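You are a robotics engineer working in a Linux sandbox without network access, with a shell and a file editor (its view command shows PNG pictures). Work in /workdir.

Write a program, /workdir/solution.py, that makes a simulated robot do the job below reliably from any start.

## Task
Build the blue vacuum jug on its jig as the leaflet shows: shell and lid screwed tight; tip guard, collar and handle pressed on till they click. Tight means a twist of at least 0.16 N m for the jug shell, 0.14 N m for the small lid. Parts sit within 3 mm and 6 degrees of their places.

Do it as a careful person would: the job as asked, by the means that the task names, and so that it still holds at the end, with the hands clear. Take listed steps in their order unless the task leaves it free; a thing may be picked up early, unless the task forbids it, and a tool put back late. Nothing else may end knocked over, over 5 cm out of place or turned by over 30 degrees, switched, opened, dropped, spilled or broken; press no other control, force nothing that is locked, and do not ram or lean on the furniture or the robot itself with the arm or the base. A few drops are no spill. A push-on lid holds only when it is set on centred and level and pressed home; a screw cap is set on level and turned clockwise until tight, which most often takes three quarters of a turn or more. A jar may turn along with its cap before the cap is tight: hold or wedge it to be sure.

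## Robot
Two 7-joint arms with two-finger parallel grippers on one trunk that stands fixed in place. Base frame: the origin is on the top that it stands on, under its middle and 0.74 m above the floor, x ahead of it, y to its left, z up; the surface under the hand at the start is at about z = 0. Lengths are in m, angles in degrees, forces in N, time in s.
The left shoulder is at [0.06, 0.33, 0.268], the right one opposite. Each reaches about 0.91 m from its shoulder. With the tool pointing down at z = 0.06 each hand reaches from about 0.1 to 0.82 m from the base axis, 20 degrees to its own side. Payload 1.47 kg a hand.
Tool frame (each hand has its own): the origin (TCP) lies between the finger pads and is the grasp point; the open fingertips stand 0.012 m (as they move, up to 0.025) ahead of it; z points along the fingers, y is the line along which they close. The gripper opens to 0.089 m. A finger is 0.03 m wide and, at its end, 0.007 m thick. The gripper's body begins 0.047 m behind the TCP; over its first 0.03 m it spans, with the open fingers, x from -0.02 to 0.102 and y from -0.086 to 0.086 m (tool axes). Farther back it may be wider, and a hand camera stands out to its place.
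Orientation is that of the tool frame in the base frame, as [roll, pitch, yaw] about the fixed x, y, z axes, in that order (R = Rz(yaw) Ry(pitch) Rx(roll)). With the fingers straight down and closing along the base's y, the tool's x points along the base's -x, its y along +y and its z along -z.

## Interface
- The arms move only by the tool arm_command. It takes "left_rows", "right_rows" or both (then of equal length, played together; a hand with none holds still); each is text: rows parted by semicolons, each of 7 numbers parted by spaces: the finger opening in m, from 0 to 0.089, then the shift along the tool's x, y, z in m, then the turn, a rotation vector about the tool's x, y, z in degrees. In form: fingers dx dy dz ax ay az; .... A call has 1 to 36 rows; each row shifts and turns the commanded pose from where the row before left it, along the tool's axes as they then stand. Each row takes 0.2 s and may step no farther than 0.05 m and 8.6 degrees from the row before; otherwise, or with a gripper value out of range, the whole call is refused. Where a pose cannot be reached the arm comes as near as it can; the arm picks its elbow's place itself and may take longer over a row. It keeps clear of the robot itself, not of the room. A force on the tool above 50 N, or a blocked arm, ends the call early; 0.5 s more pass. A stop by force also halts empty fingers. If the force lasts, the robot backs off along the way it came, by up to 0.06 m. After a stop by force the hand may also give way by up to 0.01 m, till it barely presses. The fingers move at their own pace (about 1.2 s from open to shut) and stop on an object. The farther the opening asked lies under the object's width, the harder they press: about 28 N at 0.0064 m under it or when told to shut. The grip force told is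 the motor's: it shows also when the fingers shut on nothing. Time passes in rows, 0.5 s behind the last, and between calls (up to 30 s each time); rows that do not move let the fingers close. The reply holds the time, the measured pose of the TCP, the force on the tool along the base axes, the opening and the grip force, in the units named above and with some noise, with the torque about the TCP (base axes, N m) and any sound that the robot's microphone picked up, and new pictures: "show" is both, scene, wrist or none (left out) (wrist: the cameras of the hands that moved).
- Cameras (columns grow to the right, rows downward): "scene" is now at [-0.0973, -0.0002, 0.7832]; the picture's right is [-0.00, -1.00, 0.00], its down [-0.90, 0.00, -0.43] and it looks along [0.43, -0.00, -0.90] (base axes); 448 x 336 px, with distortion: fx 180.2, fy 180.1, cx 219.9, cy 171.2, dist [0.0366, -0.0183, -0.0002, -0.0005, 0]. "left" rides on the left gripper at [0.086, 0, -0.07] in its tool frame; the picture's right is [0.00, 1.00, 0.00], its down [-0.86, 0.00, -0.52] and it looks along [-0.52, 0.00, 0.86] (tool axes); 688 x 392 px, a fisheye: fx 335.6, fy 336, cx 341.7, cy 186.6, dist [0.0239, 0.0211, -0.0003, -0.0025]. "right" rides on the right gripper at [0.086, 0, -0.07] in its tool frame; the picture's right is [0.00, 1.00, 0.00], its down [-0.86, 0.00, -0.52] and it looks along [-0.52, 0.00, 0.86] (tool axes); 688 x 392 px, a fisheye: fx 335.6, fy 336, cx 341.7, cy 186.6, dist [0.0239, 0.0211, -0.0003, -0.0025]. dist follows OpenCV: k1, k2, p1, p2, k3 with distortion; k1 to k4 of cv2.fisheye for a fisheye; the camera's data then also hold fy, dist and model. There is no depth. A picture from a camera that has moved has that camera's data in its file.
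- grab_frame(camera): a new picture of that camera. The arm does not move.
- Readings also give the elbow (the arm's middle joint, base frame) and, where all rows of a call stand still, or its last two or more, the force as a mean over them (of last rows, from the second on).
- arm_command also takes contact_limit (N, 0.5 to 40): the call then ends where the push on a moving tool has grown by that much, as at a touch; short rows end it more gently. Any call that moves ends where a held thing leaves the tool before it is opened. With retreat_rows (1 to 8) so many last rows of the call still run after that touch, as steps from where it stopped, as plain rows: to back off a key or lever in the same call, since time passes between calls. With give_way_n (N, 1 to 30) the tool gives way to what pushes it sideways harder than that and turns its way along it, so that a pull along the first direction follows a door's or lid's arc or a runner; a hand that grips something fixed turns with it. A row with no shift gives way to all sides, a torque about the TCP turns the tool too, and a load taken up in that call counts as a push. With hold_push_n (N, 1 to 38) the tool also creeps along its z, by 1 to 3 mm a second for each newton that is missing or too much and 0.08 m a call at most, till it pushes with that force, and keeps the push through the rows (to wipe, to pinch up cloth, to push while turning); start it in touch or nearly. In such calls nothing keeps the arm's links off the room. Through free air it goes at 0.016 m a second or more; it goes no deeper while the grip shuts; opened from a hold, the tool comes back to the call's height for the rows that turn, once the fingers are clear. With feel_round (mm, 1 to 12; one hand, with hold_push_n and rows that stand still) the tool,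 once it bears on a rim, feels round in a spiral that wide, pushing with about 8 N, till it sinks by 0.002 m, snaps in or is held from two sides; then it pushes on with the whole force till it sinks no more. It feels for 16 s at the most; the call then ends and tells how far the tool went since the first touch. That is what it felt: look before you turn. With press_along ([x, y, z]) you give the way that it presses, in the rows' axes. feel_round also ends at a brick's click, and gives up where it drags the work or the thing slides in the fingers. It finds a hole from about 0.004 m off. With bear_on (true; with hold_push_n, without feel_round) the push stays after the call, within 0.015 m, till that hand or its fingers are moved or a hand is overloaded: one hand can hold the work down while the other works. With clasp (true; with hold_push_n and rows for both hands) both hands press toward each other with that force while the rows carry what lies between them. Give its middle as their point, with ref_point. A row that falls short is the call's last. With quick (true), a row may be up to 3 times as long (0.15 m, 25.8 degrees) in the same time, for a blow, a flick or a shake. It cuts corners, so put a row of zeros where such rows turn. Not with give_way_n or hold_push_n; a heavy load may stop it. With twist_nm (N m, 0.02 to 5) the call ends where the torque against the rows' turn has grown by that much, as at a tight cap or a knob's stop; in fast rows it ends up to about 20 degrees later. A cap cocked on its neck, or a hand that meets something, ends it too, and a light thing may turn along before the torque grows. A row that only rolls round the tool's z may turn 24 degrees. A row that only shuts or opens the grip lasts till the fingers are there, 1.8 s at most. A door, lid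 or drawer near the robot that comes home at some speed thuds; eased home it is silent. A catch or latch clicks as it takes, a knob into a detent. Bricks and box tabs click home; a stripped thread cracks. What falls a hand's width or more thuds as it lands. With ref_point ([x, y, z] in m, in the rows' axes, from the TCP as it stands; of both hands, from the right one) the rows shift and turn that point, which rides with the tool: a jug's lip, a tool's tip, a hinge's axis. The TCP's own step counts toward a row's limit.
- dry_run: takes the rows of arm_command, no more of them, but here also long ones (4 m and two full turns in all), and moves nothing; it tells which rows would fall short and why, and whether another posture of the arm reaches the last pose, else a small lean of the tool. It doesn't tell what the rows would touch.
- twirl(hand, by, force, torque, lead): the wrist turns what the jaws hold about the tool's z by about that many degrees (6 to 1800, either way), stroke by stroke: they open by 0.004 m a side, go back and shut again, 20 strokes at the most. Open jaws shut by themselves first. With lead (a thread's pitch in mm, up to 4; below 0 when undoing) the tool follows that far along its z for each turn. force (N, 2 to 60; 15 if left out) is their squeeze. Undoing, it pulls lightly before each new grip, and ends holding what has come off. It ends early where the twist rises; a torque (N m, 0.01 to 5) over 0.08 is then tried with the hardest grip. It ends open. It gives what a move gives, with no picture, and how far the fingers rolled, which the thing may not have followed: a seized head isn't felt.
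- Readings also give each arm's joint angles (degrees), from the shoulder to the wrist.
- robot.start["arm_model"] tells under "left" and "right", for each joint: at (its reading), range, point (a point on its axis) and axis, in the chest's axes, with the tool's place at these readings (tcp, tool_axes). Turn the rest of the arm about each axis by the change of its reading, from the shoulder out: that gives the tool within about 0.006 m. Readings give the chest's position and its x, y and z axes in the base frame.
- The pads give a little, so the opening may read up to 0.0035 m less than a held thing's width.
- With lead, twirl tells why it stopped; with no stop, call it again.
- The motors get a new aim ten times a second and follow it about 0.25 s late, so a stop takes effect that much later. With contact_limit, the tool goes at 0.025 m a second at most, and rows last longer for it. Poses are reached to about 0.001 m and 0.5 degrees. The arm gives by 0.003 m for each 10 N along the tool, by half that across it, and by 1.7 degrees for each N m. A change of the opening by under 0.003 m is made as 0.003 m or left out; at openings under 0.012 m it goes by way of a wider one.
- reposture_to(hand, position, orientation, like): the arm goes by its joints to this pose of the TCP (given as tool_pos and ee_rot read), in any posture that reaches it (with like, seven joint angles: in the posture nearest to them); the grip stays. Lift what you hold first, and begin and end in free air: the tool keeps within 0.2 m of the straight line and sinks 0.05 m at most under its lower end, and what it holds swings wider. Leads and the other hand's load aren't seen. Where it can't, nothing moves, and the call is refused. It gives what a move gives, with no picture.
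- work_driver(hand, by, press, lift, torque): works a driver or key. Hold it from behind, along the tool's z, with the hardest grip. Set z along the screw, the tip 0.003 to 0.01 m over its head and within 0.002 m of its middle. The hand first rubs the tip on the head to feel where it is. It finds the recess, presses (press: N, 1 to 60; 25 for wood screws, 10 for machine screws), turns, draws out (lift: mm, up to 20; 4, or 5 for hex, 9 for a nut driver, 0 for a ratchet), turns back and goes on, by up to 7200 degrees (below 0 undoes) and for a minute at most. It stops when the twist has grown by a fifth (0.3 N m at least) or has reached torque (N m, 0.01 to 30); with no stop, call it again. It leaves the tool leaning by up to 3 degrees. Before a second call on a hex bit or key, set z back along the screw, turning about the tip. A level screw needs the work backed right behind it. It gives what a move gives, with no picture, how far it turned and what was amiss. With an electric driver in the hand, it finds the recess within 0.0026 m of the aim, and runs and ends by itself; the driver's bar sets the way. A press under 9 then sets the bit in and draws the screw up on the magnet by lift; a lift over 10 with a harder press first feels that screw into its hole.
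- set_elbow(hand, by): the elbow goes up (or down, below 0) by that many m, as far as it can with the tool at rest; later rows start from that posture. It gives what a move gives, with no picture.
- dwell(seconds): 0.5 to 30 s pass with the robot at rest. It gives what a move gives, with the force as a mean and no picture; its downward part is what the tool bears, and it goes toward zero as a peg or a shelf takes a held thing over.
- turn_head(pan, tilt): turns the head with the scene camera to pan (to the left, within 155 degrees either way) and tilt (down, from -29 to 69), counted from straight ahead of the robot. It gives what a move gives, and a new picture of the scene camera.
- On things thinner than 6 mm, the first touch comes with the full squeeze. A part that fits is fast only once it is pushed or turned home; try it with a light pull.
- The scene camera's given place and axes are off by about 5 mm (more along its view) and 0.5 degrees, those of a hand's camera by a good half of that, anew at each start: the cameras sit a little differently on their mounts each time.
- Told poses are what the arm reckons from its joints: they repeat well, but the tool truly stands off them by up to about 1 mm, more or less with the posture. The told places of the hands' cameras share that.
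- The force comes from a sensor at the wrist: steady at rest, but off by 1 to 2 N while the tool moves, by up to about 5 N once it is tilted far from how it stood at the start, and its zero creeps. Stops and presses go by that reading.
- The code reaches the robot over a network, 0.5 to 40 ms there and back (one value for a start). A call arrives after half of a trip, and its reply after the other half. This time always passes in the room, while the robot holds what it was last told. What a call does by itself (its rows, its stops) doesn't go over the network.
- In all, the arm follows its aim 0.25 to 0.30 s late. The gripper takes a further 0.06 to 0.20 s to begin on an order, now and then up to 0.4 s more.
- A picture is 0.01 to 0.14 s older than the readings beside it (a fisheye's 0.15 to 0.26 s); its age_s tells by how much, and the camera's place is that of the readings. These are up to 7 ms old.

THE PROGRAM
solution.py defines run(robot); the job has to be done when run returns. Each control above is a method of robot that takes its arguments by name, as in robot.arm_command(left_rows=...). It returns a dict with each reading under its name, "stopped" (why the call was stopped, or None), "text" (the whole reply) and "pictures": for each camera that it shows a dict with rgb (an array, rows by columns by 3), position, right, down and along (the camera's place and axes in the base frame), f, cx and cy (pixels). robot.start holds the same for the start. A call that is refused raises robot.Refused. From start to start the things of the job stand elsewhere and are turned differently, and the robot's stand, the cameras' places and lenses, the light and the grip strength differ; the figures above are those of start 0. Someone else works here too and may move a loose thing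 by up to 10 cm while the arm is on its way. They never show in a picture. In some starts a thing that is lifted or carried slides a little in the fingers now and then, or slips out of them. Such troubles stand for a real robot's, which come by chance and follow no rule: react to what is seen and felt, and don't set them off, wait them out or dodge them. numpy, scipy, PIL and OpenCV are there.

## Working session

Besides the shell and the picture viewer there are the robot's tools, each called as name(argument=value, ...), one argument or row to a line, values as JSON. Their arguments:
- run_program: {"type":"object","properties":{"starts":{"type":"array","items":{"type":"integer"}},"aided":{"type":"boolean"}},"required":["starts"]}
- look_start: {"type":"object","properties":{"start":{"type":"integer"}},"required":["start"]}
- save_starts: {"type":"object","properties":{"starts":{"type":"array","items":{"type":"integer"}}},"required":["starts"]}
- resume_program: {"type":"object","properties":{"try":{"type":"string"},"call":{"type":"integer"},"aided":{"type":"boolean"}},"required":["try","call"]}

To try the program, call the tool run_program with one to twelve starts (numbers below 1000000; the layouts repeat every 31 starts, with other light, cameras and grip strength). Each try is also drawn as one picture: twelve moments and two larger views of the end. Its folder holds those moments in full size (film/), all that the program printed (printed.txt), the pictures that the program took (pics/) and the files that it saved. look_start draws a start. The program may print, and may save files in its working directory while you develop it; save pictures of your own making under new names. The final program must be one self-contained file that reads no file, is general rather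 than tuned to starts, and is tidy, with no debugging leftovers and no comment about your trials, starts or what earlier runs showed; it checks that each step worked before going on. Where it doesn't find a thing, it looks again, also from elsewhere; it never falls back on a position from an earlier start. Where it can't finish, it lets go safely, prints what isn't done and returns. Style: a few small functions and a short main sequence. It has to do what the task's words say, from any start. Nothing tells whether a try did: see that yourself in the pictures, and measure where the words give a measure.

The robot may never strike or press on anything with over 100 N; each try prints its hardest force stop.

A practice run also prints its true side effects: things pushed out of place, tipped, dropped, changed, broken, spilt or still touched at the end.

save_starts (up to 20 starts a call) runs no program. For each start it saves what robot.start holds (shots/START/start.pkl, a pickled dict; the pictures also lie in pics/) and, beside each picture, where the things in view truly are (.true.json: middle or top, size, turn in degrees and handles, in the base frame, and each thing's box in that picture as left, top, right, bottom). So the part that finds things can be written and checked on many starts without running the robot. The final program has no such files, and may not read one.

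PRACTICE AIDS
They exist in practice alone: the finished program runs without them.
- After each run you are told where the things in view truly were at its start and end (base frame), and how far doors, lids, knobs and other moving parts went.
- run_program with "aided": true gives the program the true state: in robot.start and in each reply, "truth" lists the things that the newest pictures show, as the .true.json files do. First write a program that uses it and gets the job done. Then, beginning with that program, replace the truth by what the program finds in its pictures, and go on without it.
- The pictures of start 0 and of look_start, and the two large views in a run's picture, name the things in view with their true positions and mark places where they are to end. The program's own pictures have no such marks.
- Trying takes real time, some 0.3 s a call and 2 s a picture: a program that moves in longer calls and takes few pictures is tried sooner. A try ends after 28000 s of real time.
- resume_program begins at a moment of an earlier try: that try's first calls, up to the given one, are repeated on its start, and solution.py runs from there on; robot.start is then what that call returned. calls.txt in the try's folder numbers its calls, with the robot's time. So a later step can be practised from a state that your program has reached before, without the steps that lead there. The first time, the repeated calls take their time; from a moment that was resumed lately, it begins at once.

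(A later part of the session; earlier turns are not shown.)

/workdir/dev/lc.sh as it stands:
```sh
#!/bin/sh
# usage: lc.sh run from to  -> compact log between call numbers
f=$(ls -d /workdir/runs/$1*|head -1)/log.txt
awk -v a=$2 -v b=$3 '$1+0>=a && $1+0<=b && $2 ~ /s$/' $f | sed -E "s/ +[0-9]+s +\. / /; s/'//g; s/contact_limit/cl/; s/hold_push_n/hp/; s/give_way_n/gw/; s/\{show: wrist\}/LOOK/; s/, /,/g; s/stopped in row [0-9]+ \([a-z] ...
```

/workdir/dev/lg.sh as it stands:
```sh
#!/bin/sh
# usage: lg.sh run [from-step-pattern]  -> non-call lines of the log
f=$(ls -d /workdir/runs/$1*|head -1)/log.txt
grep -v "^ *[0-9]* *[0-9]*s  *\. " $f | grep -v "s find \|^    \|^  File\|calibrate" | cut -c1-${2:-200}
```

```bash
cd /workdir && for s in 125 126 130; do echo == $s; n=$(grep "inspect lid\|inspect TROUBLE" runs/058_start$s/log.txt | tail -1 | awk '{print $1}'); sh dev/lc.sh 058_start$s $((n-12)) $n 170 | grep -v "w 0.06[78]"; sh dev/lg.sh 058_start$s 170 | grep "inspect \(collar\|handle\|shell\)"; done
```

```text
== 125
630 arm r 1 {hp: 5} 983.0 [0.2805,0.1104,0.2093] [-179.9,-0.1,78.7] q-14.0 F [-0.4,-1.5,4.7] M [-0.02,0.15,0.21] w 0.0593 16.2 
631 arm r 1 {hp: 5} 983.7 [0.2805,0.1106,0.2093] [-180.0,0.0,76.3] q-11.6 F [-0.7,-2.9,5.3] M [-0.05,0.13,0.22] w 0.0593 16.6 
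632 arm r 1 {hp: 5} 984.5 [0.2805,0.1107,0.2093] [-180.0,0.0,74.7] q-10.0 F [-0.8,-3.3,5.1] M [-0.01,0.12,0.24] w 0.0593 16.6 
633 arm r 1 {hp: 5} 985.2 [0.2808,0.1105,0.2093] [-179.9,-0.1,72.8] q-8.2 F [-1.7,-2.1,4.8] M [0.01,0.13,0.26] w 0.0593 17.2 
634 arm r 1 {hp: 5} 985.9 [0.2807,0.1107,0.2093] [-180.0,-0.1,70.7] q-6.0 F [-1.1,-2.7,5.0] M [-0.07,0.07,0.25] w 0.0593 17.0 
635 arm r 1 {hp: 5} 986.7 [0.2806,0.1104,0.2092] [-180.0,-0.2,68.5] q-3.8 F [-0.5,-1.3,4.5] M [-0.03,0.12,0.25] w 0.0593 16.5 
636 arm r 1 {hp: 5} 987.4 [0.2806,0.1107,0.2091] [180.0,-0.2,66.8] q-2.0 F [-0.3,-2.4,5.0] M [-0.05,0.04,0.49] w 0.0593 16.5 
637 arm r 5 {hp: 1} 988.9 [0.2805,0.1098,0.209] [180.0,-0.1,66.7] q-2.0 F [0.6,-0.4,0.0] M [-0.03,0.03,0.46] w 0.0593 17.0 
638 arm r 2 989.9 [0.2812,0.1098,0.2093] [-179.7,0.0,72.9] q-8.5 F [0.8,0.0,-0.4] M [0.04,-0.05,-0.01] w 0.0593 17.2 
642 1521s inspect lid [0.8] [ 0.2 -0.3 -0.4] t0.3 y4.6 | err [ 1. -7.5 -0.4] truth t0 y-85.0
461 1031s inspect shell [0.75] [-0.5  0.5  0.8] t0.2 y-0.0 | err [1.6 0.3 0.9] truth t0 y79.0
523 1171s inspect collar [0.65] [-0.  -1.  -0.5] t0.9 y-0.4 | err [ 0.6  0.2 -0.5] truth t0 y-89.0
562 1264s inspect handle [0.71] [-0.6 -0.   0. ] t0.6 y-0.2 | err [1.5 0.5 0.5] truth t0 y-90.0
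== 126
581 arm r 1 {hp: 5} 894.9 [0.2302,0.011,0.2104] [179.1,-0.3,74.8] q-12.0 F [-1.7,-2.0,5.9] M [-0.04,-0.11,0.19] w 0.0593 27.3 
582 arm r 1 {hp: 5} 895.6 [0.2302,0.011,0.2104] [179.1,-0.3,73.0] q-10.3 F [-1.2,-1.1,3.9] M [-0.02,-0.11,0.2] w 0.0593 27.4 
583 arm r 1 {hp: 5} 896.4 [0.2302,0.011,0.2104] [179.0,-0.3,71.1] q-8.4 F [-1.0,-1.3,4.1] M [0.01,-0.09,0.23] w 0.0593 26.5 
584 arm r 1 {hp: 5} 897.1 [0.2302,0.0108,0.2104] [179.0,-0.4,69.0] q-6.4 F [-1.0,-0.5,5.3] M [-0.02,-0.02,0.22] w 0.0593 27.2 
585 arm r 1 {hp: 5} 897.8 [0.2302,0.0108,0.2103] [179.0,-0.4,67.2] q-4.6 F [-1.0,-1.7,6.1] M [-0.08,-0.02,0.24] w 0.0593 27.9 
586 arm r 1 {hp: 5} 898.6 [0.2301,0.0109,0.2103] [179.0,-0.4,65.3] q-2.8 F [-0.9,-1.6,4.2] M [0.03,-0.07,0.24] w 0.0593 27.5 
587 arm r 1 {hp: 5} 899.3 [0.2302,0.011,0.2103] [179.0,-0.4,63.5] q-1.1 F [-1.4,-2.3,5.8] M [0.02,-0.05,0.37] w 0.0593 27.2 
588 arm r 5 {hp: 1} 900.8 [0.2301,0.0108,0.2103] [179.0,-0.4,63.3] q-0.9 F [-0.7,-0.4,1.2] M [0.06,-0.13,0.27] w 0.0593 26.7 
589 arm r 2 901.8 [0.2298,0.0105,0.212] [179.0,-0.3,69.5] q-6.9 F [-0.6,-0.1,-0.7] M [0.01,-0.1,-0.01] w 0.0593 27.4 
593 1438s inspect lid [0.82] [ 0.8 0.4 -0.1] t0.1 y2.1 | err [-0.2 -7.9 -0.1] truth t0 y-88.0
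406  925s inspect shell [0.79] [-0.  -0.2  1.1] t0.7 y0.0 | err [-0.2 -0.2  1.3] truth t0 y-69.0
471 1072s inspect collar [0.66] [ 0.7 -0.4 -0.1] t0.5 y-0.5 | err [-0.8 -2.1 -0.1] truth t0 y-90.0
511 1168s inspect handle [0.74] [ 0.4  0.4 -0.5] t1.0 y-0.1 | err [-0.1 -0.6 -0. ] truth t0 y-90.0
== 130
568 arm l 1 {hp: 5} 929.3 [0.2309,0.0594,0.2108] [179.7,-0.2,-103.9] q-39.4 F [-1.7,2.2,4.3] M [-0.02,-0.06,0.21] w 0.0582 17.0 
569 arm l 1 {hp: 5} 930.1 [0.231,0.0592,0.2108] [179.7,-0.2,-105.5] q-40.9 F [-1.6,2.7,6.2] M [0.05,0.04,0.21] w 0.0582 17.0 
570 arm l 1 {hp: 5} 930.8 [0.231,0.0597,0.2107] [179.7,-0.3,-107.9] q-43.1 F [-1.4,0.4,3.2] M [-0.02,-0.03,0.22] w 0.0582 16.9 
571 arm l 1 {hp: 5} 931.6 [0.2311,0.0595,0.2107] [179.7,-0.3,-109.4] q-44.6 F [-2.4,1.9,6.0] M [0.1,-0.02,0.25] w 0.0582 17.0 
572 arm l 1 {hp: 5} 932.4 [0.2311,0.0597,0.2107] [179.7,-0.4,-111.7] q-46.7 F [-1.9,1.2,5.5] M [-0.02,0.07,0.25] w 0.0582 16.8 
573 arm l 1 {hp: 5} 933.1 [0.2309,0.0593,0.2107] [179.7,-0.3,-113.8] q-48.5 F [-2.5,2.6,6.2] M [0.05,0.01,0.26] w 0.0582 17.3 
574 arm l 1 {hp: 5} 933.9 [0.231,0.0597,0.2106] [179.7,-0.4,-115.5] q-50.1 F [-2.4,1.5,4.3] M [0.06,0.02,0.36] w 0.0582 16.9 
575 arm l 5 {hp: 1} 935.5 [0.2309,0.0595,0.2107] [179.7,-0.3,-115.6] q-50.2 F [-1.3,0.8,2.0] M [0.0,0.0,0.29] w 0.0582 16.6 
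576 arm l 2 937.2 [0.2307,0.0597,0.2116] [179.7,-0.3,-109.5] q-44.7 F [-0.3,0.4,-0.6] M [-0.09,-0.03,0.01] w 0.0582 17.5 
580 1498s inspect TROUBLE it sits 0.8 mm and 7 degrees off [0.87]
580 1498s PRINT lid: it sits 0.8 mm and 7 degrees off
398  998s inspect shell [0.82] [0.4 0.1 1.2] t0.5 y-0.0 | err [ 0.5 -0.2  1.4] truth t0 y119.0
457 1125s inspect collar [0.71] [ 0.4 -0.4 -0.3] t1.0 y0.0 | err [-0.4 -0.8 -0.3] truth t0 y-89.0
499 1231s inspect handle [0.77] [ 1.2 -1.2 -0.5] t0.4 y1.4 | err [-0.1 -1.2 -0. ] truth t0 y-89.0
```

```bash
cd /workdir && grep -H "left the tool" runs/0[4-9]*/log.txt | grep " \. " | sed -E "s/runs.//; s/.log.txt//; s/ +[0-9]+s +\. / /; s/F \[.*\] w/ w/" | cut -c1-200; sh dev/lc.sh 058_start128 243 249 200; n=$(grep "left the tool" runs/056_start111/log.txt | head -1 | awk '{print $1}'); sh dev/lc.sh 056_start111 $((n-6)) $((n+1)) 200;  grep "find trim" runs/056_start111/log.txt
```

```text
045_start101:244 arm r 4  430.0 [0.3792, -0.5014, 0.1748] [180.0, -0.2, -19.8] q7 -8.1  w 0.0435 0.1 ['stopped in row 2 (right hand): the held thing left the tool; the commanded pose is now the measur
047_start101:430 rep l 1  781.1 [0.286, 0.0136, 0.2257] [-179.6, 0.2, -68.5] q7 -13.9  w 0.0519 0.1 ['stopped (left hand): the held thing left the tool; the commanded pose is now the measured one']
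052_start107:120 rep r 1  273.0 [0.4367, -0.3038, 0.2062] [179.7, 35.1, -0.6] q7 2.9  w 0.052 0.1 ['heard: thud', 'stopped (right hand): the held thing left the tool; the commanded pose is now the mea
056_start111:435 rep r 1  721.4 [0.4769, -0.2434, 0.2] [180.0, -0.1, 39.9] q7 -28.5  w 0.0532 0.0 ['heard: thud', 'stopped (right hand): the held thing left the tool; the commanded pose is now the mea
058_start124:207 arm l 1  366.2 [0.281, -0.0897, 0.0679] [179.9, 0.1, -50.4] q7 12.2  w 0.0081 0.0 ['stopped in row 1 (left hand): the held thing left the tool; the commanded pose is now the measured 
058_start128:246 arm l 4  395.1 [0.2804, 0.2969, 0.2097] [-179.8, 19.6, 0.0] q7 5.5  w 0.0304 0.0 ['stopped in row 4 (left hand): the held thing left the tool; the commanded pose is now the measured o
243 arm l 2 391.5 [0.281,0.2969,0.15] [-179.8,19.9,0.0] q5.2 F [0.6,0.2,0.2] M [-0.03,0.09,0.01] w 0.038 27.1 
244 arm l 1 LOOK 392.2 [0.281,0.2969,0.15] [-179.8,19.9,0.0] q5.2 F [0.6,0.3,0.3] M [-0.04,0.09,0.01] w 0.038 27.4 
245 arm l 5 393.8 [0.2805,0.2969,0.1661] [-179.8,19.8,0.0] q5.3 F [0.5,0.3,-1.4] M [-0.04,0.09,0.01] w 0.038 27.3 
246 arm l 4 395.1 [0.2804,0.2969,0.2097] [-179.8,19.6,0.0] q5.5 F [0.7,0.1,-0.1] M [-0.01,0.1,-0.01] w 0.0304 0.0 [the held thing left the tool
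247 dwe l 1 {seconds: 0.5} 396.1 [0.2804,0.2969,0.2096] [-179.8,19.7,0.0] q5.5 F [0.6,0.2,-0.3] M [-0.03,0.1,0.0] w 0.0304 0.1 
247 569s PRINT liner: the left hand did not get there (the held thing left the tool
248 arm l 3 397.2 [0.2804,0.2969,0.2096] [-179.8,19.7,0.0] q5.5 F [0.5,0.0,-0.3] M [0.0,0.09,-0.01] w 0.0304 0.1 
249 arm l 2 398.5 [0.2804,0.2969,0.2096] [-179.8,19.7,0.0] q5.5 F [0.7,0.2,-0.3] M [-0.03,0.12,0.0] w 0.0464 0.1 
429 arm r 1 LOOK 712.8 [0.4078,-0.2426,0.0202] [179.9,0.0,39.8] q-24.8 F [0.6,0.2,0.0] M [-0.05,0.08,0.0] w 0.0736 0.1 
429 939s close_look trim ring True [0.43,0.92] [ 407.9 -243.1 0. ] t0.0 y0.0 | err [-0.1 -1.1 0.1] truth t0 y-106.0
430 arm r 1 713.7 [0.4078,-0.2426,0.0202] [179.9,0.0,39.8] q-24.8 F [0.5,0.2,0.0] M [-0.05,0.08,0.01] w 0.0736 0.0 
431 arm r 2 715.9 [0.4084,-0.2428,0.0214] [180.0,0.0,39.9] q-25.1 F [-0.4,1.8,2.9] M [-0.08,0.09,-0.01] w 0.0596 26.9 
432 arm r 1 LOOK 716.6 [0.4084,-0.2428,0.0214] [180.0,0.0,39.9] q-25.1 F [-0.2,1.6,2.9] M [-0.05,0.11,0.0] w 0.0596 27.0 
433 arm r 4 718.1 [0.408,-0.2434,0.0364] [180.0,0.0,39.9] q-25.6 F [0.9,0.2,-0.3] M [-0.06,0.12,-0.01] w 0.0596 26.9 
434 arm r 5 719.7 [0.4073,-0.2431,0.0806] [180.0,0.0,39.9] q-26.4 F [0.3,0.2,-0.5] M [-0.06,0.04,-0.01] w 0.0596 26.9 
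435 rep r 1 721.4 [0.4769,-0.2434,0.2] [180.0,-0.1,39.9] q-28.5 F [0.2,0.3,-0.3] M [-0.07,0.04,-0.01] w 0.0532 0.0 [heard: thud,stopped (right hand): the held thing left the tool
436 dwe r 1 {seconds: 0.5} 722.4 [0.4767,-0.2434,0.1998] [180.0,-0.1,39.9] q-28.5 F [0.5,0.2,-0.2] M [-0.05,0.08,-0.01] w 0.0532 0.1 
436 950s PRINT trim ring: the right hand did not get there (stopped (right hand): the held thing left the tool
 62   94s find trim ring n=4 [ 409.5 -242.5   -0.1] t0.0 y0.0 [(0.81, 0.83), (0.49, 0.83)]
449  968s find trim ring n=2 [ 553.3 -310.8   -0.1] t0.0 y0.0 [(0.7, 0.84)]
```

```bash
cd /workdir && grep -H "refit" runs/05[2-9]*/log.txt | awk '{s=$0; sub(/.*moved \[/,"",s); split(s,a,/[] []+/); m=0; n=0; for(i=1;i<=7;i++){ if(a[i]!=""){v=a[i]<0?-a[i]:a[i]; if(v>m)m=v}}; if(m>1.6) print}' | sed -E "s/runs.//; s/.log.txt//" | cut -c1-190; echo; grep -H "refit shell\|refit liner" runs/05[2-9]*/log.txt | sed -E "s/runs.//; s/.log.txt//" | grep -v "truth t0\|truth t1 " | cut -c1-190
```

```text
052_start107: 76  223s refit cushion [0.59, 0.72] moved [-0.1  0.1 -0. ] [ 0.  -0.3  0. ] | err [-0.2  0.8 -0.4] truth t0 y-88.0
052_start107: 99  271s refit shell [0.45, 0.64] moved [0.1 0.2 0.1] [ 0.  -0.2 -0. ] | err [-0.3  1.8  1.2] truth t0 y129.0
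052_start108: 91  309s refit base cap [0.57, 0.91] moved [-0.6 -0.2  0.2] [ 0.   0.1 -0. ] | err [-0.6 -1.   0.6] truth t0 y-1.0
052_start108:113  342s refit base cap [0.64, 0.77] moved [-0.2  0.  -0.3] [-0.   0.3 -0. ] | err [-1.   0.1  0.5] truth t0 y-61.0
052_start108:154  515s refit tip guard [0.6, 0.58] moved [0. 0. 0.] [0. 0. 0.] | err [-0.7  1.2  0.3] truth t0 y-53.0
052_start108:181  627s refit cushion [0.78, 0.83] moved [0. 0. 0.] [0. 0. 0.] | err [-0.9 -0.2 -0.7] truth t0 y-65.0
052_start108:188  653s refit cushion [0.19, 0.6] moved [-0.9 -0.1 -1.9] [ -0.  -24.1   0. ] | err [-1.5  0.1 -1. ] truth t24 y-94.0
052_start109: 83  227s refit base cap [0.76, 0.84] moved [0. 0. 0.] [0. 0. 0.] | err [-0.8  0.3 -0.4] truth t0 y-95.0
052_start109:107  262s refit base cap [0.44, 0.89] moved [-0.2 -0.1 -0.5] [ 0.  0. -0.] | err [-0.3 -1.6  0.4] truth t0 y-95.0
052_start109:132  309s refit tip guard [0.48, 0.52] moved [0. 0. 0.] [0. 0. 0.] | err [0.2 0.1 0.3] truth t0 y-63.0
052_start110: 59  183s refit cushion [0.92, 0.91] moved [0. 0. 0.] [0. 0. 0.] | err [-1.8 -0.6  0.2] truth t0 y57.0
052_start110: 84  227s refit shell [0.54, 0.78] moved [-0.   0.4 -0.7] [0.  0.7 0.2] | err [ 2.3  0.1 -0.1] truth t1 y-112.0
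052_start110:107  264s refit base cap [0.14, 0.8] moved [1.7 0.1 1.5] [-0.1  3.7  0.1] | err [-0.2  0.6 -0.1] truth t4 y131.0
052_start110:130  300s refit base cap [0.61, 0.83] moved [-0.6 -0.1  0.2] [-0.  -0.1  0. ] | err [-1.1  0.2 -0.1] truth t0 y-169.0
052_start110:154  342s refit tip guard [0.73, 0.75] moved [0. 0. 0.] [0. 0. 0.] | err [-0.3  0.7 -0.3] truth t0 y114.0
053_start109:132  218s refit tip guard [0.47, 0.61] moved [ 0.2  0.  -0.8] [-0.   2.8 -0. ] | err [-0.2 -0.2  0.8] truth t0 y-63.0
053_start109:175  289s refit cushion [0.76, 0.82] moved [0. 0. 0.] [0. 0. 0.] | err [-0.1 -0.1 -0.3] truth t0 y28.0
054_start109:175   90s refit cushion [0.39, 0.74] moved [ 0.1  0.1 -1. ] [-0.   2.1 -0. ] | err [-0.5 -0.1  0.7] truth t0 y28.0
054_start109:184  119s refit cushion [0.36, 0.81] moved [-0.5 -0.  -0.1] [ 0.  -9.3 -0. ] | err [-0.4 -0.1  0.3] truth t9 y29.0
054_start109:193  148s refit cushion [0.52, 0.79] moved [0.2 0.  0.2] [0.  4.6 0. ] | err [-0.3 -0.2  0. ] truth t5 y29.0
054_start109:202  175s refit cushion [0.73, 0.78] moved [0. 0. 0.] [0. 0. 0.] | err [ 0.  -0.5  0.4] truth t1 y29.0
054_start109:211  204s refit cushion [0.66, 0.77] moved [0. 0. 0.] [0. 0. 0.] | err [ 0.3 -0.4  0.3] truth t1 y29.0
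054_start109:220  232s refit cushion [0.67, 0.75] moved [0. 0. 0.] [0. 0. 0.] | err [-0.3 -0.3  0. ] truth t1 y29.0
054_start109:229  263s refit cushion [0.19, 0.5] moved [ 1.  -0.  -2.3] [-0. 23.  0.] | err [ 0.5 -1.5  0.9] truth t18 y29.0
055_start111:132  376s refit shell [0.08, 0.18, 0.78] moved [-0.   0.   5.4] [ 0.  -5.2  0. ] | err [ 1.4  0.2 -1.2] truth t5 y36.0
055_start111:212  528s refit base cap [0.65, 0.85, 0.85] moved [-0.3 -0.4  0.3] [0. 0. 0.] | err [-0.2  0.2 -0.2] truth t0 y-6.0
055_start111:236  577s refit tip guard [0.23, 0.63, 0.74] moved [-0.2  0.1 -1.3] [-0. -0.  0.] | err [1.  0.2 0.9] truth t0 y155.0
055_start111:280  648s refit cushion [0.49, 0.78, 0.75] moved [-0.1 -0.5 -0.2] [ 0.  0. -0.] | err [0.5 0.5 0. ] truth t0 y-23.0
055_start111:314  722s refit liner [0.71, 0.83, 0.82] moved [-0.4 -0.  -0.1] [ 0.1  0.  -0. ] | err [-0.7 -0.1  0.4] truth t0 y-150.0
055_start111:336  757s refit gasket [0.66, 0.72, 0.72] moved [-0.  0. -0.] [0. 0. 0.] | err [ 0.4 -0.8 -0.1] truth t1 y148.0
055_start111:358  799s refit shell [0.64, 0.78, 0.78] moved [-0.5  0.2  0.3] [ 0. -0.  0.] | err [-0.5 -0.7  0.3] truth t0 y-54.0
055_start112: 66  255s refit shell [0.01, 0.03, 0.33] moved [0. 0. 0.] [0. 0. 0.] | err [-18.6  -6.3  -1. ] truth t21 y-35.0
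055_start112: 69  268s refit shell [0.02, 0.03, 0.35] moved [0. 0. 0.] [0. 0. 0.] | err [-17.9  -7.2  -0.6] truth t21 y-35.0
055_start112: 72  281s refit shell [0.06, 0.08, 0.47] moved [ -5.5   0.4 -19.9] [-0.  18.3  0.1] | err [ 3.3 -0.2  6. ] truth t19 y-36.0
055_start113: 62  237s refit shell [0.37, 0.74, 0.66] moved [-0.1  0.5 -0.5] [ 0.  0. -0.] | err [ 0.7 -1.  -0.3] truth t0 y-71.0
055_start115: 62  230s refit shell [0.4, 0.97, 0.97] moved [-0.  -0.3 -0.1] [-0.  0.  0.] | err [ 1.4 -2.4  1.9] truth t94 y170.0
055_start115: 84  267s refit shell [0.23, 0.77, 0.53] moved [-0.1  0.6 -0.4] [0. 0. 0.] | err [ 1.  -1.5 -1.8] truth t1 y-96.0
055_start115:131  357s refit tip guard [0.36, 0.67, 0.67] moved [-0.1  0.4  0. ] [-0. -0. -0.] | err [-0.3 -0.1  0.3] truth t0 y50.0
056_start111:108  266s refit shell [0.82, 0.76, 0.69] moved [-0. -0. -0.] [-0.  0. -0.] | err [2.9 0.6 2.2] truth t1 y40.0
056_start111:181  393s refit base cap [0.82, 0.85, 0.85] moved [-0. -0. -0.] [-0.  0. -0.] | err [ 0.3  0.3 -0. ] truth t0 y-125.0
056_start111:207  438s refit base cap [0.22, 0.42, 0.8] moved [-0.5 -0.2  3.9] [0.  0.1 0. ] | err [ 0.1 -0.7  0.7] truth t0 y-1.0
056_start111:234  490s refit tip guard [0.39, 0.56, 0.62] moved [-0.1 -0.  -0.8] [ 0. -0.  0.] | err [ 0.4 -0.7  1. ] truth t0 y155.0
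056_start111:281  564s refit cushion [0.58, 0.8, 0.8] moved [-0.1 -0.4  0.3] [-0.  0. -0.] | err [-0.7 -0.6  0. ] truth t0 y-22.0
056_start111:318  641s refit liner [0.39, 0.85, 0.85] moved [-0.3  0.6  0. ] [ 0. -0. -0.] | err [-0.9 -0.6 -0.4] truth t0 y-150.0
056_start111:372  725s refit shell [0.56, 0.87, 0.87] moved [-0.4 -0.5  0.4] [-0. -0.  0.] | err [0.5 0.5 0.3] truth t0 y100.0
056_start111:470 1002s refit trim ring [0.69, 0.7, 0.71] moved [0. 0. 0.] [0. 0. 0.] | err [ 0.5 -0.7 -0.7] truth t180 y-103.0
056_start111:500 1066s refit collar [0.59, 0.78, 0.78] moved [0.2 0.3 0.1] [-0. -0. -0.] | err [ 0.4 -1.7  0. ] truth t0 y-90.0
056_start111:536 1156s refit handle [0.46, 0.53, 0.65] moved [-0.3 -0.2  0.5] [-0. -0.  0.] | err [ 0.7  0.  -0.3] truth t1 y-90.0
056_start113:109  257s refit shell [0.49, 0.59, 0.62] moved [-0.2  0.3  0.1] [ 0. -0. -0.] | err [ 1.2 -1.1  0. ] truth t0 y-71.0
056_start113:163  350s refit tip guard [0.59, 0.68, 0.68] moved [-0. -0. -0.] [ 0. -0.  0.] | err [ 0.5 -0.4 -0. ] truth t0 y72.0
056_start113:249  508s refit liner [0.61, 0.82, 0.82] moved [-0.4  0.2 -0.2] [-0. -0.  0.] | err [-0.   0.   0.3] truth t1 y-66.0
056_start113:299  594s refit shell [0.67, 0.9, 0.9] moved [-0.6 -0.1 -0.1] [ 0. -0. -0.] | err [0.3 0.6 0.2] truth t0 y48.0
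056_start113:302  606s refit shell [0.73, 0.81, 0.81] moved [0. 0. 0.] [ 0. -0.  0.] | err [0.5 0.5 0.7] truth t0 y48.0
056_start113:396  879s refit collar [0.26, 0.76, 0.77] moved [-0.  -0.8  0.4] [-0. -0. -0.] | err [-0.1 -0.6  0.6] truth t0 y-90.0
056_start113:433  973s refit handle [0.3, 0.62, 0.64] moved [-0.3 -0.6  0.1] [ 0. -0.  0.] | err [-1.  -0.7 -0.7] truth t0 y-90.0
056_start118:108  245s refit shell [0.28, 0.85, 0.85] moved [-0.6  0.3 -0.4] [-0. -0. -0.] | err [ 0.8 -1.7  2.2] truth t0 y-42.0
056_start118:159  328s refit base cap [0.69, 0.72, 0.72] moved [-0.  0.  0.] [ 0. -0.  0.] | err [-0.9  0.5 -0. ] truth t0 y47.0
056_start118:294  564s refit gasket [0.33, 0.51, 0.46] moved [-0.2  0.2 -0.3] [-0.  0.  0.] | err [-0.4 -0.7 -1.2] truth t2 y-13.0
056_start118:320  612s refit shell [0.49, 0.79, 0.79] moved [-0.5 -0.  -0.6] [ 0. -0. -0.] | err [-0.3  0.3  0.2] truth t0 y-102.0
056_start118:323  626s refit shell [0.76, 0.79, 0.79] moved [0. 0. 0.] [ 0.  0. -0.] | err [-0.1 -0.   0.9] truth t0 y-102.0
056_start118:386  839s refit trim ring [0.5, 0.64, 0.66] moved [-0.1  0.4 -0.1] [-0. -0. -0.] | err [-1.2  1.2 -0.6] truth t0 y-24.0
056_start118:414  906s refit collar [0.23, 0.76, 0.76] moved [-0.4  0.4 -0.4] [-0.  0. -0.] | err [-0.5 -1.5  1.2] truth t0 y-89.0
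056_start118:445  974s refit handle [0.61, 0.68, 0.67] moved [0. 0. 0.] [-0.  0.  0.] | err [ 0.6 -0.6 -0.6] truth t0 y-90.0
057_start113:433  832s refit handle [0.27, 0.5, 0.61] moved [-0.3 -0.7  0.1] [ 0. -0. -0.] | err [-0.6 -0.4 -0.6] truth t0 y-90.0
057_start113:468  904s refit strainer [0.78, 0.85, 0.84] moved [-0.  0.  0.] [-0.  0. -0.] | err [-0.3 -0.4  0.2] truth t0 y-108.0
057_start113:495  961s refit lid [0.38, 0.82, 0.8] moved [-0.3  0.1 -0.4] [0. 0. 0.] | err [ 1.  -7.4  0.2] truth t0 y-91.0
058_start124:107  338s refit shell [0.2, 0.87, 0.86] moved [-0.4  0.8  0.5] [ 0.  -0.1  0.1] | err [ 0.9 -0.2 -1.1] truth t0 y-90.0
058_start124:179  454s refit base cap [0.73, 0.76, 0.76] moved [0. 0. 0.] [-0.  0. -0.] | err [1.2 0.3 0.2] truth t0 y-118.0
058_start124:206  502s refit tip guard [0.34, 0.7, 0.7] moved [-0.1  0.4 -0.5] [-0. -0.  0.] | err [-0.   0.7 -0.3] truth t0 y-10.0
058_start125:128  373s refit tip guard [0.39, 0.7, 0.58] moved [-0.1 -0.5 -0.1] [ 0. -0.  0.] | err [-0.5 -0.   0.1] truth t0 y120.0
058_start125:159  429s refit shell [0.0, 1.0, 0.98] moved [-0.  -0.7 -0.1] [-0. -0. -0.] | err [ 2.4 -1.5  0.8] truth t94 y-155.0
058_start125:191  478s refit shell [0.17, 0.19, 0.56] moved [-8.6 -0.6  6.7] [ 0.1 -9.9 -0.1] | err [2.1 0.1 0.5] truth t10 y-36.0
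058_start125:228  540s refit trim ring [0.3, 0.82, 0.8] moved [-0.1  0.9 -0.7] [-0. -0.  0.] | err [-1.7 -0.2 -0. ] truth t0 y45.0
058_start125:252  573s refit base cap [0.7, 0.92, 0.92] moved [-0.3  0.1 -0.2] [ 0.  0. -0.] | err [ 0.6 -0.6  0.3] truth t0 y58.0
058_start125:280  621s refit tip guard [0.4, 0.62, 0.65] moved [0.  0.5 0.1] [-0. -0. -0.] | err [ 0.9 -1.  -0.5] truth t0 y-151.0
058_start125:324  688s refit cushion [0.63, 0.91, 0.91] moved [-0.1  0.4 -0. ] [-0. -0. -0.] | err [ 0.7 -0.2 -0.3] truth t0 y0.0
058_start125:359  758s refit liner [0.79, 0.86, 0.87] moved [-0.  0.  0.] [0. 0. 0.] | err [1.  0.  0.3] truth t0 y17.0
058_start125:411  846s refit shell [0.44, 0.83, 0.83] moved [-0.1 -0.6 -0.3] [ 0.  0. -0.] | err [1.1 0.4 0.4] truth t0 y-102.0
058_start125:415  858s refit shell [0.68, 0.83, 0.83] moved [0.3 0.3 0.3] [-0.  0.  0.] | err [ 1.   0.1 -0.4] truth t0 y-102.0
058_start125:543 1211s refit handle [0.38, 0.64, 0.72] moved [-0.2  1.  -0. ] [-0.1 -0.   0.1] | err [ 2.1 -0.1 -0.4] truth t0 y-90.0
058_start125:582 1300s refit strainer [0.61, 0.89, 0.89] moved [0.2 0.2 0.4] [-0.  0.  0.] | err [ 0.2  0.7 -0.3] truth t0 y55.0
058_start126:130  368s refit shell [0.28, 0.33, 0.78] moved [ 0.1 -0.3  1.2] [-0.  -1.9 -0. ] | err [ 2.5 -1.6 -1.1] truth t2 y-40.0
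058_start126:176  443s refit base cap [0.75, 0.86, 0.86] moved [0. 0. 0.] [ 0. -0.  0.] | err [ 0.9 -0.7  0.3] truth t0 y152.0
058_start126:227  515s refit tip guard [0.48, 0.61, 0.69] moved [0.  0.1 0.7] [-0. -0. -0.] | err [-0.7  0.7 -0.2] truth t0 y43.0
058_start126:273  583s refit cushion [0.2, 0.25, 0.8] moved [-0.2  0.5  3.7] [-0.  -2.4 -0. ] | err [-0.2 -0.1 -1. ] truth t1 y-59.0
058_start126:309  656s refit liner [0.32, 0.36, 0.76] moved [1.3 0.6 4.4] [-0.1  1.1  0. ] | err [ 0.2 -0.3  0.1] truth t1 y120.0
058_start126:335  699s refit gasket [0.17, 0.38, 0.68] moved [1.1 0.4 0.7] [ 0.   2.9 -0. ] | err [-0.5 -1.1 -0.8] truth t4 y93.0
058_start126:361  746s refit shell [0.46, 0.89, 0.89] moved [-0.8  0.3 -0. ] [ 0.1 -0.   0. ] | err [ 0.1 -0.5 -0.4] truth t0 y111.0
058_start126:364  758s refit shell [0.85, 0.87, 0.86] moved [-0. -0.  0.] [-0.  0.  0.] | err [-0.2  0.  -0.2] truth t0 y111.0
058_start126:426  959s refit trim ring [0.66, 0.7, 0.73] moved [-0. -0.  0.] [-0. -0. -0.] | err [0.  0.1 0.1] truth t0 y18.0
058_start126:454 1024s refit collar [0.69, 0.86, 0.87] moved [-0.4  0.2  0.1] [-0. -0.  0.] | err [ 0.5 -0.8  0.2] truth t0 y-90.0
058_start126:491 1108s refit handle [0.27, 0.58, 0.73] moved [-3.6  0.4  0.3] [-0.  -3.8 -0. ] | err [ 0.1 -3.1 -0.8] truth t0 y-90.0
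058_start126:531 1213s refit strainer [0.66, 0.92, 0.92] moved [0.4 0.  0.1] [-0.  0. -0.] | err [ 0.5  0.3 -0.1] truth t0 y133.0
058_start126:557 1268s refit lid [0.67, 0.79, 0.78] moved [-0. -0.  0.] [-0. -0. -0.] | err [ 0.1 -8.2 -0.1] truth t0 y-88.0
058_start127:114  350s refit cushion [0.4, 0.87, 0.86] moved [-0.2 -0.3 -0.4] [ 0.  0. -0.] | err [ 0.3  0.4 -0.1] truth t0 y-142.0
058_start127:141  400s refit shell [0.02, 0.02, 0.41] moved [-4.3 -0.  35.7] [  0.  -25.1  -0. ] | err [ 1.8  0.  -4. ] truth t41 y-29.0
058_start128:104  321s refit tip guard [0.7, 0.83, 0.79] moved [-0.   0.2  0.4] [-0. -0.  0.] | err [-2.2 -1.1 -0.3] truth t0 y60.0
058_start128:149  397s refit base cap [0.62, 0.73, 0.73] moved [0. 0. 0.] [0. 0. 0.] | err [-0.5  0.1  0.1] truth t0 y76.0
058_start128:179  451s refit tip guard [0.42, 0.66, 0.59] moved [-0.1 -0.3 -0.4] [ 0. -0.  0.] | err [-0.2  0.7  0.6] truth t0 y-29.0
058_start128:215  506s refit cushion [0.44, 0.83, 0.84] moved [-0.1 -0.1 -0.5] [-0. -0. -0.] | err [-0.5  0.8  0.6] truth t0 y-132.0
058_start130:112  372s refit cushion [0.86, 0.86, 0.86] moved [-0. -0.  0.] [ 0. -0.  0.] | err [-1.3  0.4  0.2] truth t0 y-27.0
058_start130:138  417s refit shell [0.57, 0.76, 0.82] moved [-0.4 -0.2  0.2] [-0. -0.  0.] | err [ 1.8 -0.4  0.7] truth t1 y1.0
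058_start130:222  558s refit tip guard [0.57, 0.62, 0.63] moved [0. 0. 0.] [ 0. -0.  0.] | err [-0.9 -1.3 -0.2] truth t0 y-22.0
058_start130:350  793s refit shell [0.83, 0.82, 0.82] moved [-0. -0.  0.] [-0.  0. -0.] | err [ 0.8 -0.2  0.2] truth t0 y-59.0
058_start130:479 1167s refit handle [0.61, 0.65, 0.66] moved [0. 0. 0.] [ 0.  0. -0.] | err [ 1.  -1.1 -0.3] truth t1 y-90.0
058_start130:521 1272s refit strainer [0.61, 0.84, 0.87] moved [0.1 0.2 0.4] [0. 0. 0.] | err [ 0.2 -0.1 -0.2] truth t0 y107.0
058_start130:551 1336s refit lid [0.58, 0.65, 0.65] moved [0. 0. 0.] [-0. -0. -0.] | err [ 0.7 -7.9 -0. ] truth t0 y-84.0
058_start131:108  356s refit shell [0.39, 0.41, 0.54] moved [-1.  -0.2 -1.8] [-0.  -2.3  0. ] | err [-1.7  3.1  2.9] truth t0 y128.0
058_start131:134  398s refit lid [0.36, 0.77, 0.78] moved [0.3 0.  0.5] [ 0. -0. -0.] | err [-6.8  0.2 -1. ] truth t0 y-179.0
058_start131:170  452s refit base cap [0.81, 0.84, 0.84] moved [0. 0. 0.] [ 0. -0.  0.] | err [-0.1  0.4  0.1] truth t0 y-161.0

055_start111:132  376s refit shell [0.08, 0.18, 0.78] moved [-0.   0.   5.4] [ 0.  -5.2  0. ] | err [ 1.4  0.2 -1.2] truth t5 y36.0
055_start112: 66  255s refit shell [0.01, 0.03, 0.33] moved [0. 0. 0.] [0. 0. 0.] | err [-18.6  -6.3  -1. ] truth t21 y-35.0
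055_start112: 69  268s refit shell [0.02, 0.03, 0.35] moved [0. 0. 0.] [0. 0. 0.] | err [-17.9  -7.2  -0.6] truth t21 y-35.0
055_start112: 72  281s refit shell [0.06, 0.08, 0.47] moved [ -5.5   0.4 -19.9] [-0.  18.3  0.1] | err [ 3.3 -0.2  6. ] truth t19 y-36.0
055_start115: 62  230s refit shell [0.4, 0.97, 0.97] moved [-0.  -0.3 -0.1] [-0.  0.  0.] | err [ 1.4 -2.4  1.9] truth t94 y170.0
058_start125:159  429s refit shell [0.0, 1.0, 0.98] moved [-0.  -0.7 -0.1] [-0. -0. -0.] | err [ 2.4 -1.5  0.8] truth t94 y-155.0
058_start125:191  478s refit shell [0.17, 0.19, 0.56] moved [-8.6 -0.6  6.7] [ 0.1 -9.9 -0.1] | err [2.1 0.1 0.5] truth t10 y-36.0
058_start126:130  368s refit shell [0.28, 0.33, 0.78] moved [ 0.1 -0.3  1.2] [-0.  -1.9 -0. ] | err [ 2.5 -1.6 -1.1] truth t2 y-40.0
058_start127:141  400s refit shell [0.02, 0.02, 0.41] moved [-4.3 -0.  35.7] [  0.  -25.1  -0. ] | err [ 1.8  0.  -4. ] truth t41 y-29.0
058_start128:287  631s refit liner [0.22, 0.58, 0.65] moved [ 0.1 -0.5  1. ] [ 0. -0. -0.] | err [1.6 1.8 0.2] truth t4 y113.0
```

```bash
cd /workdir && ls && cat build.sh && wc -l src/*.py
```

```text
build.sh
dev
m1.png
m2.png
pics
runs
shots
solution.py
src
start0
tab.py
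tab2.py
cat /workdir/src/*.py > /workdir/dev/jug.py
  184 src/1_geometry.py
  105 src/2_parts.py
  268 src/3_vision.py
  352 src/4_arms.py
  139 src/5_cell.py
  281 src/6_steps.py
  232 src/7_work.py
 1561 total
```

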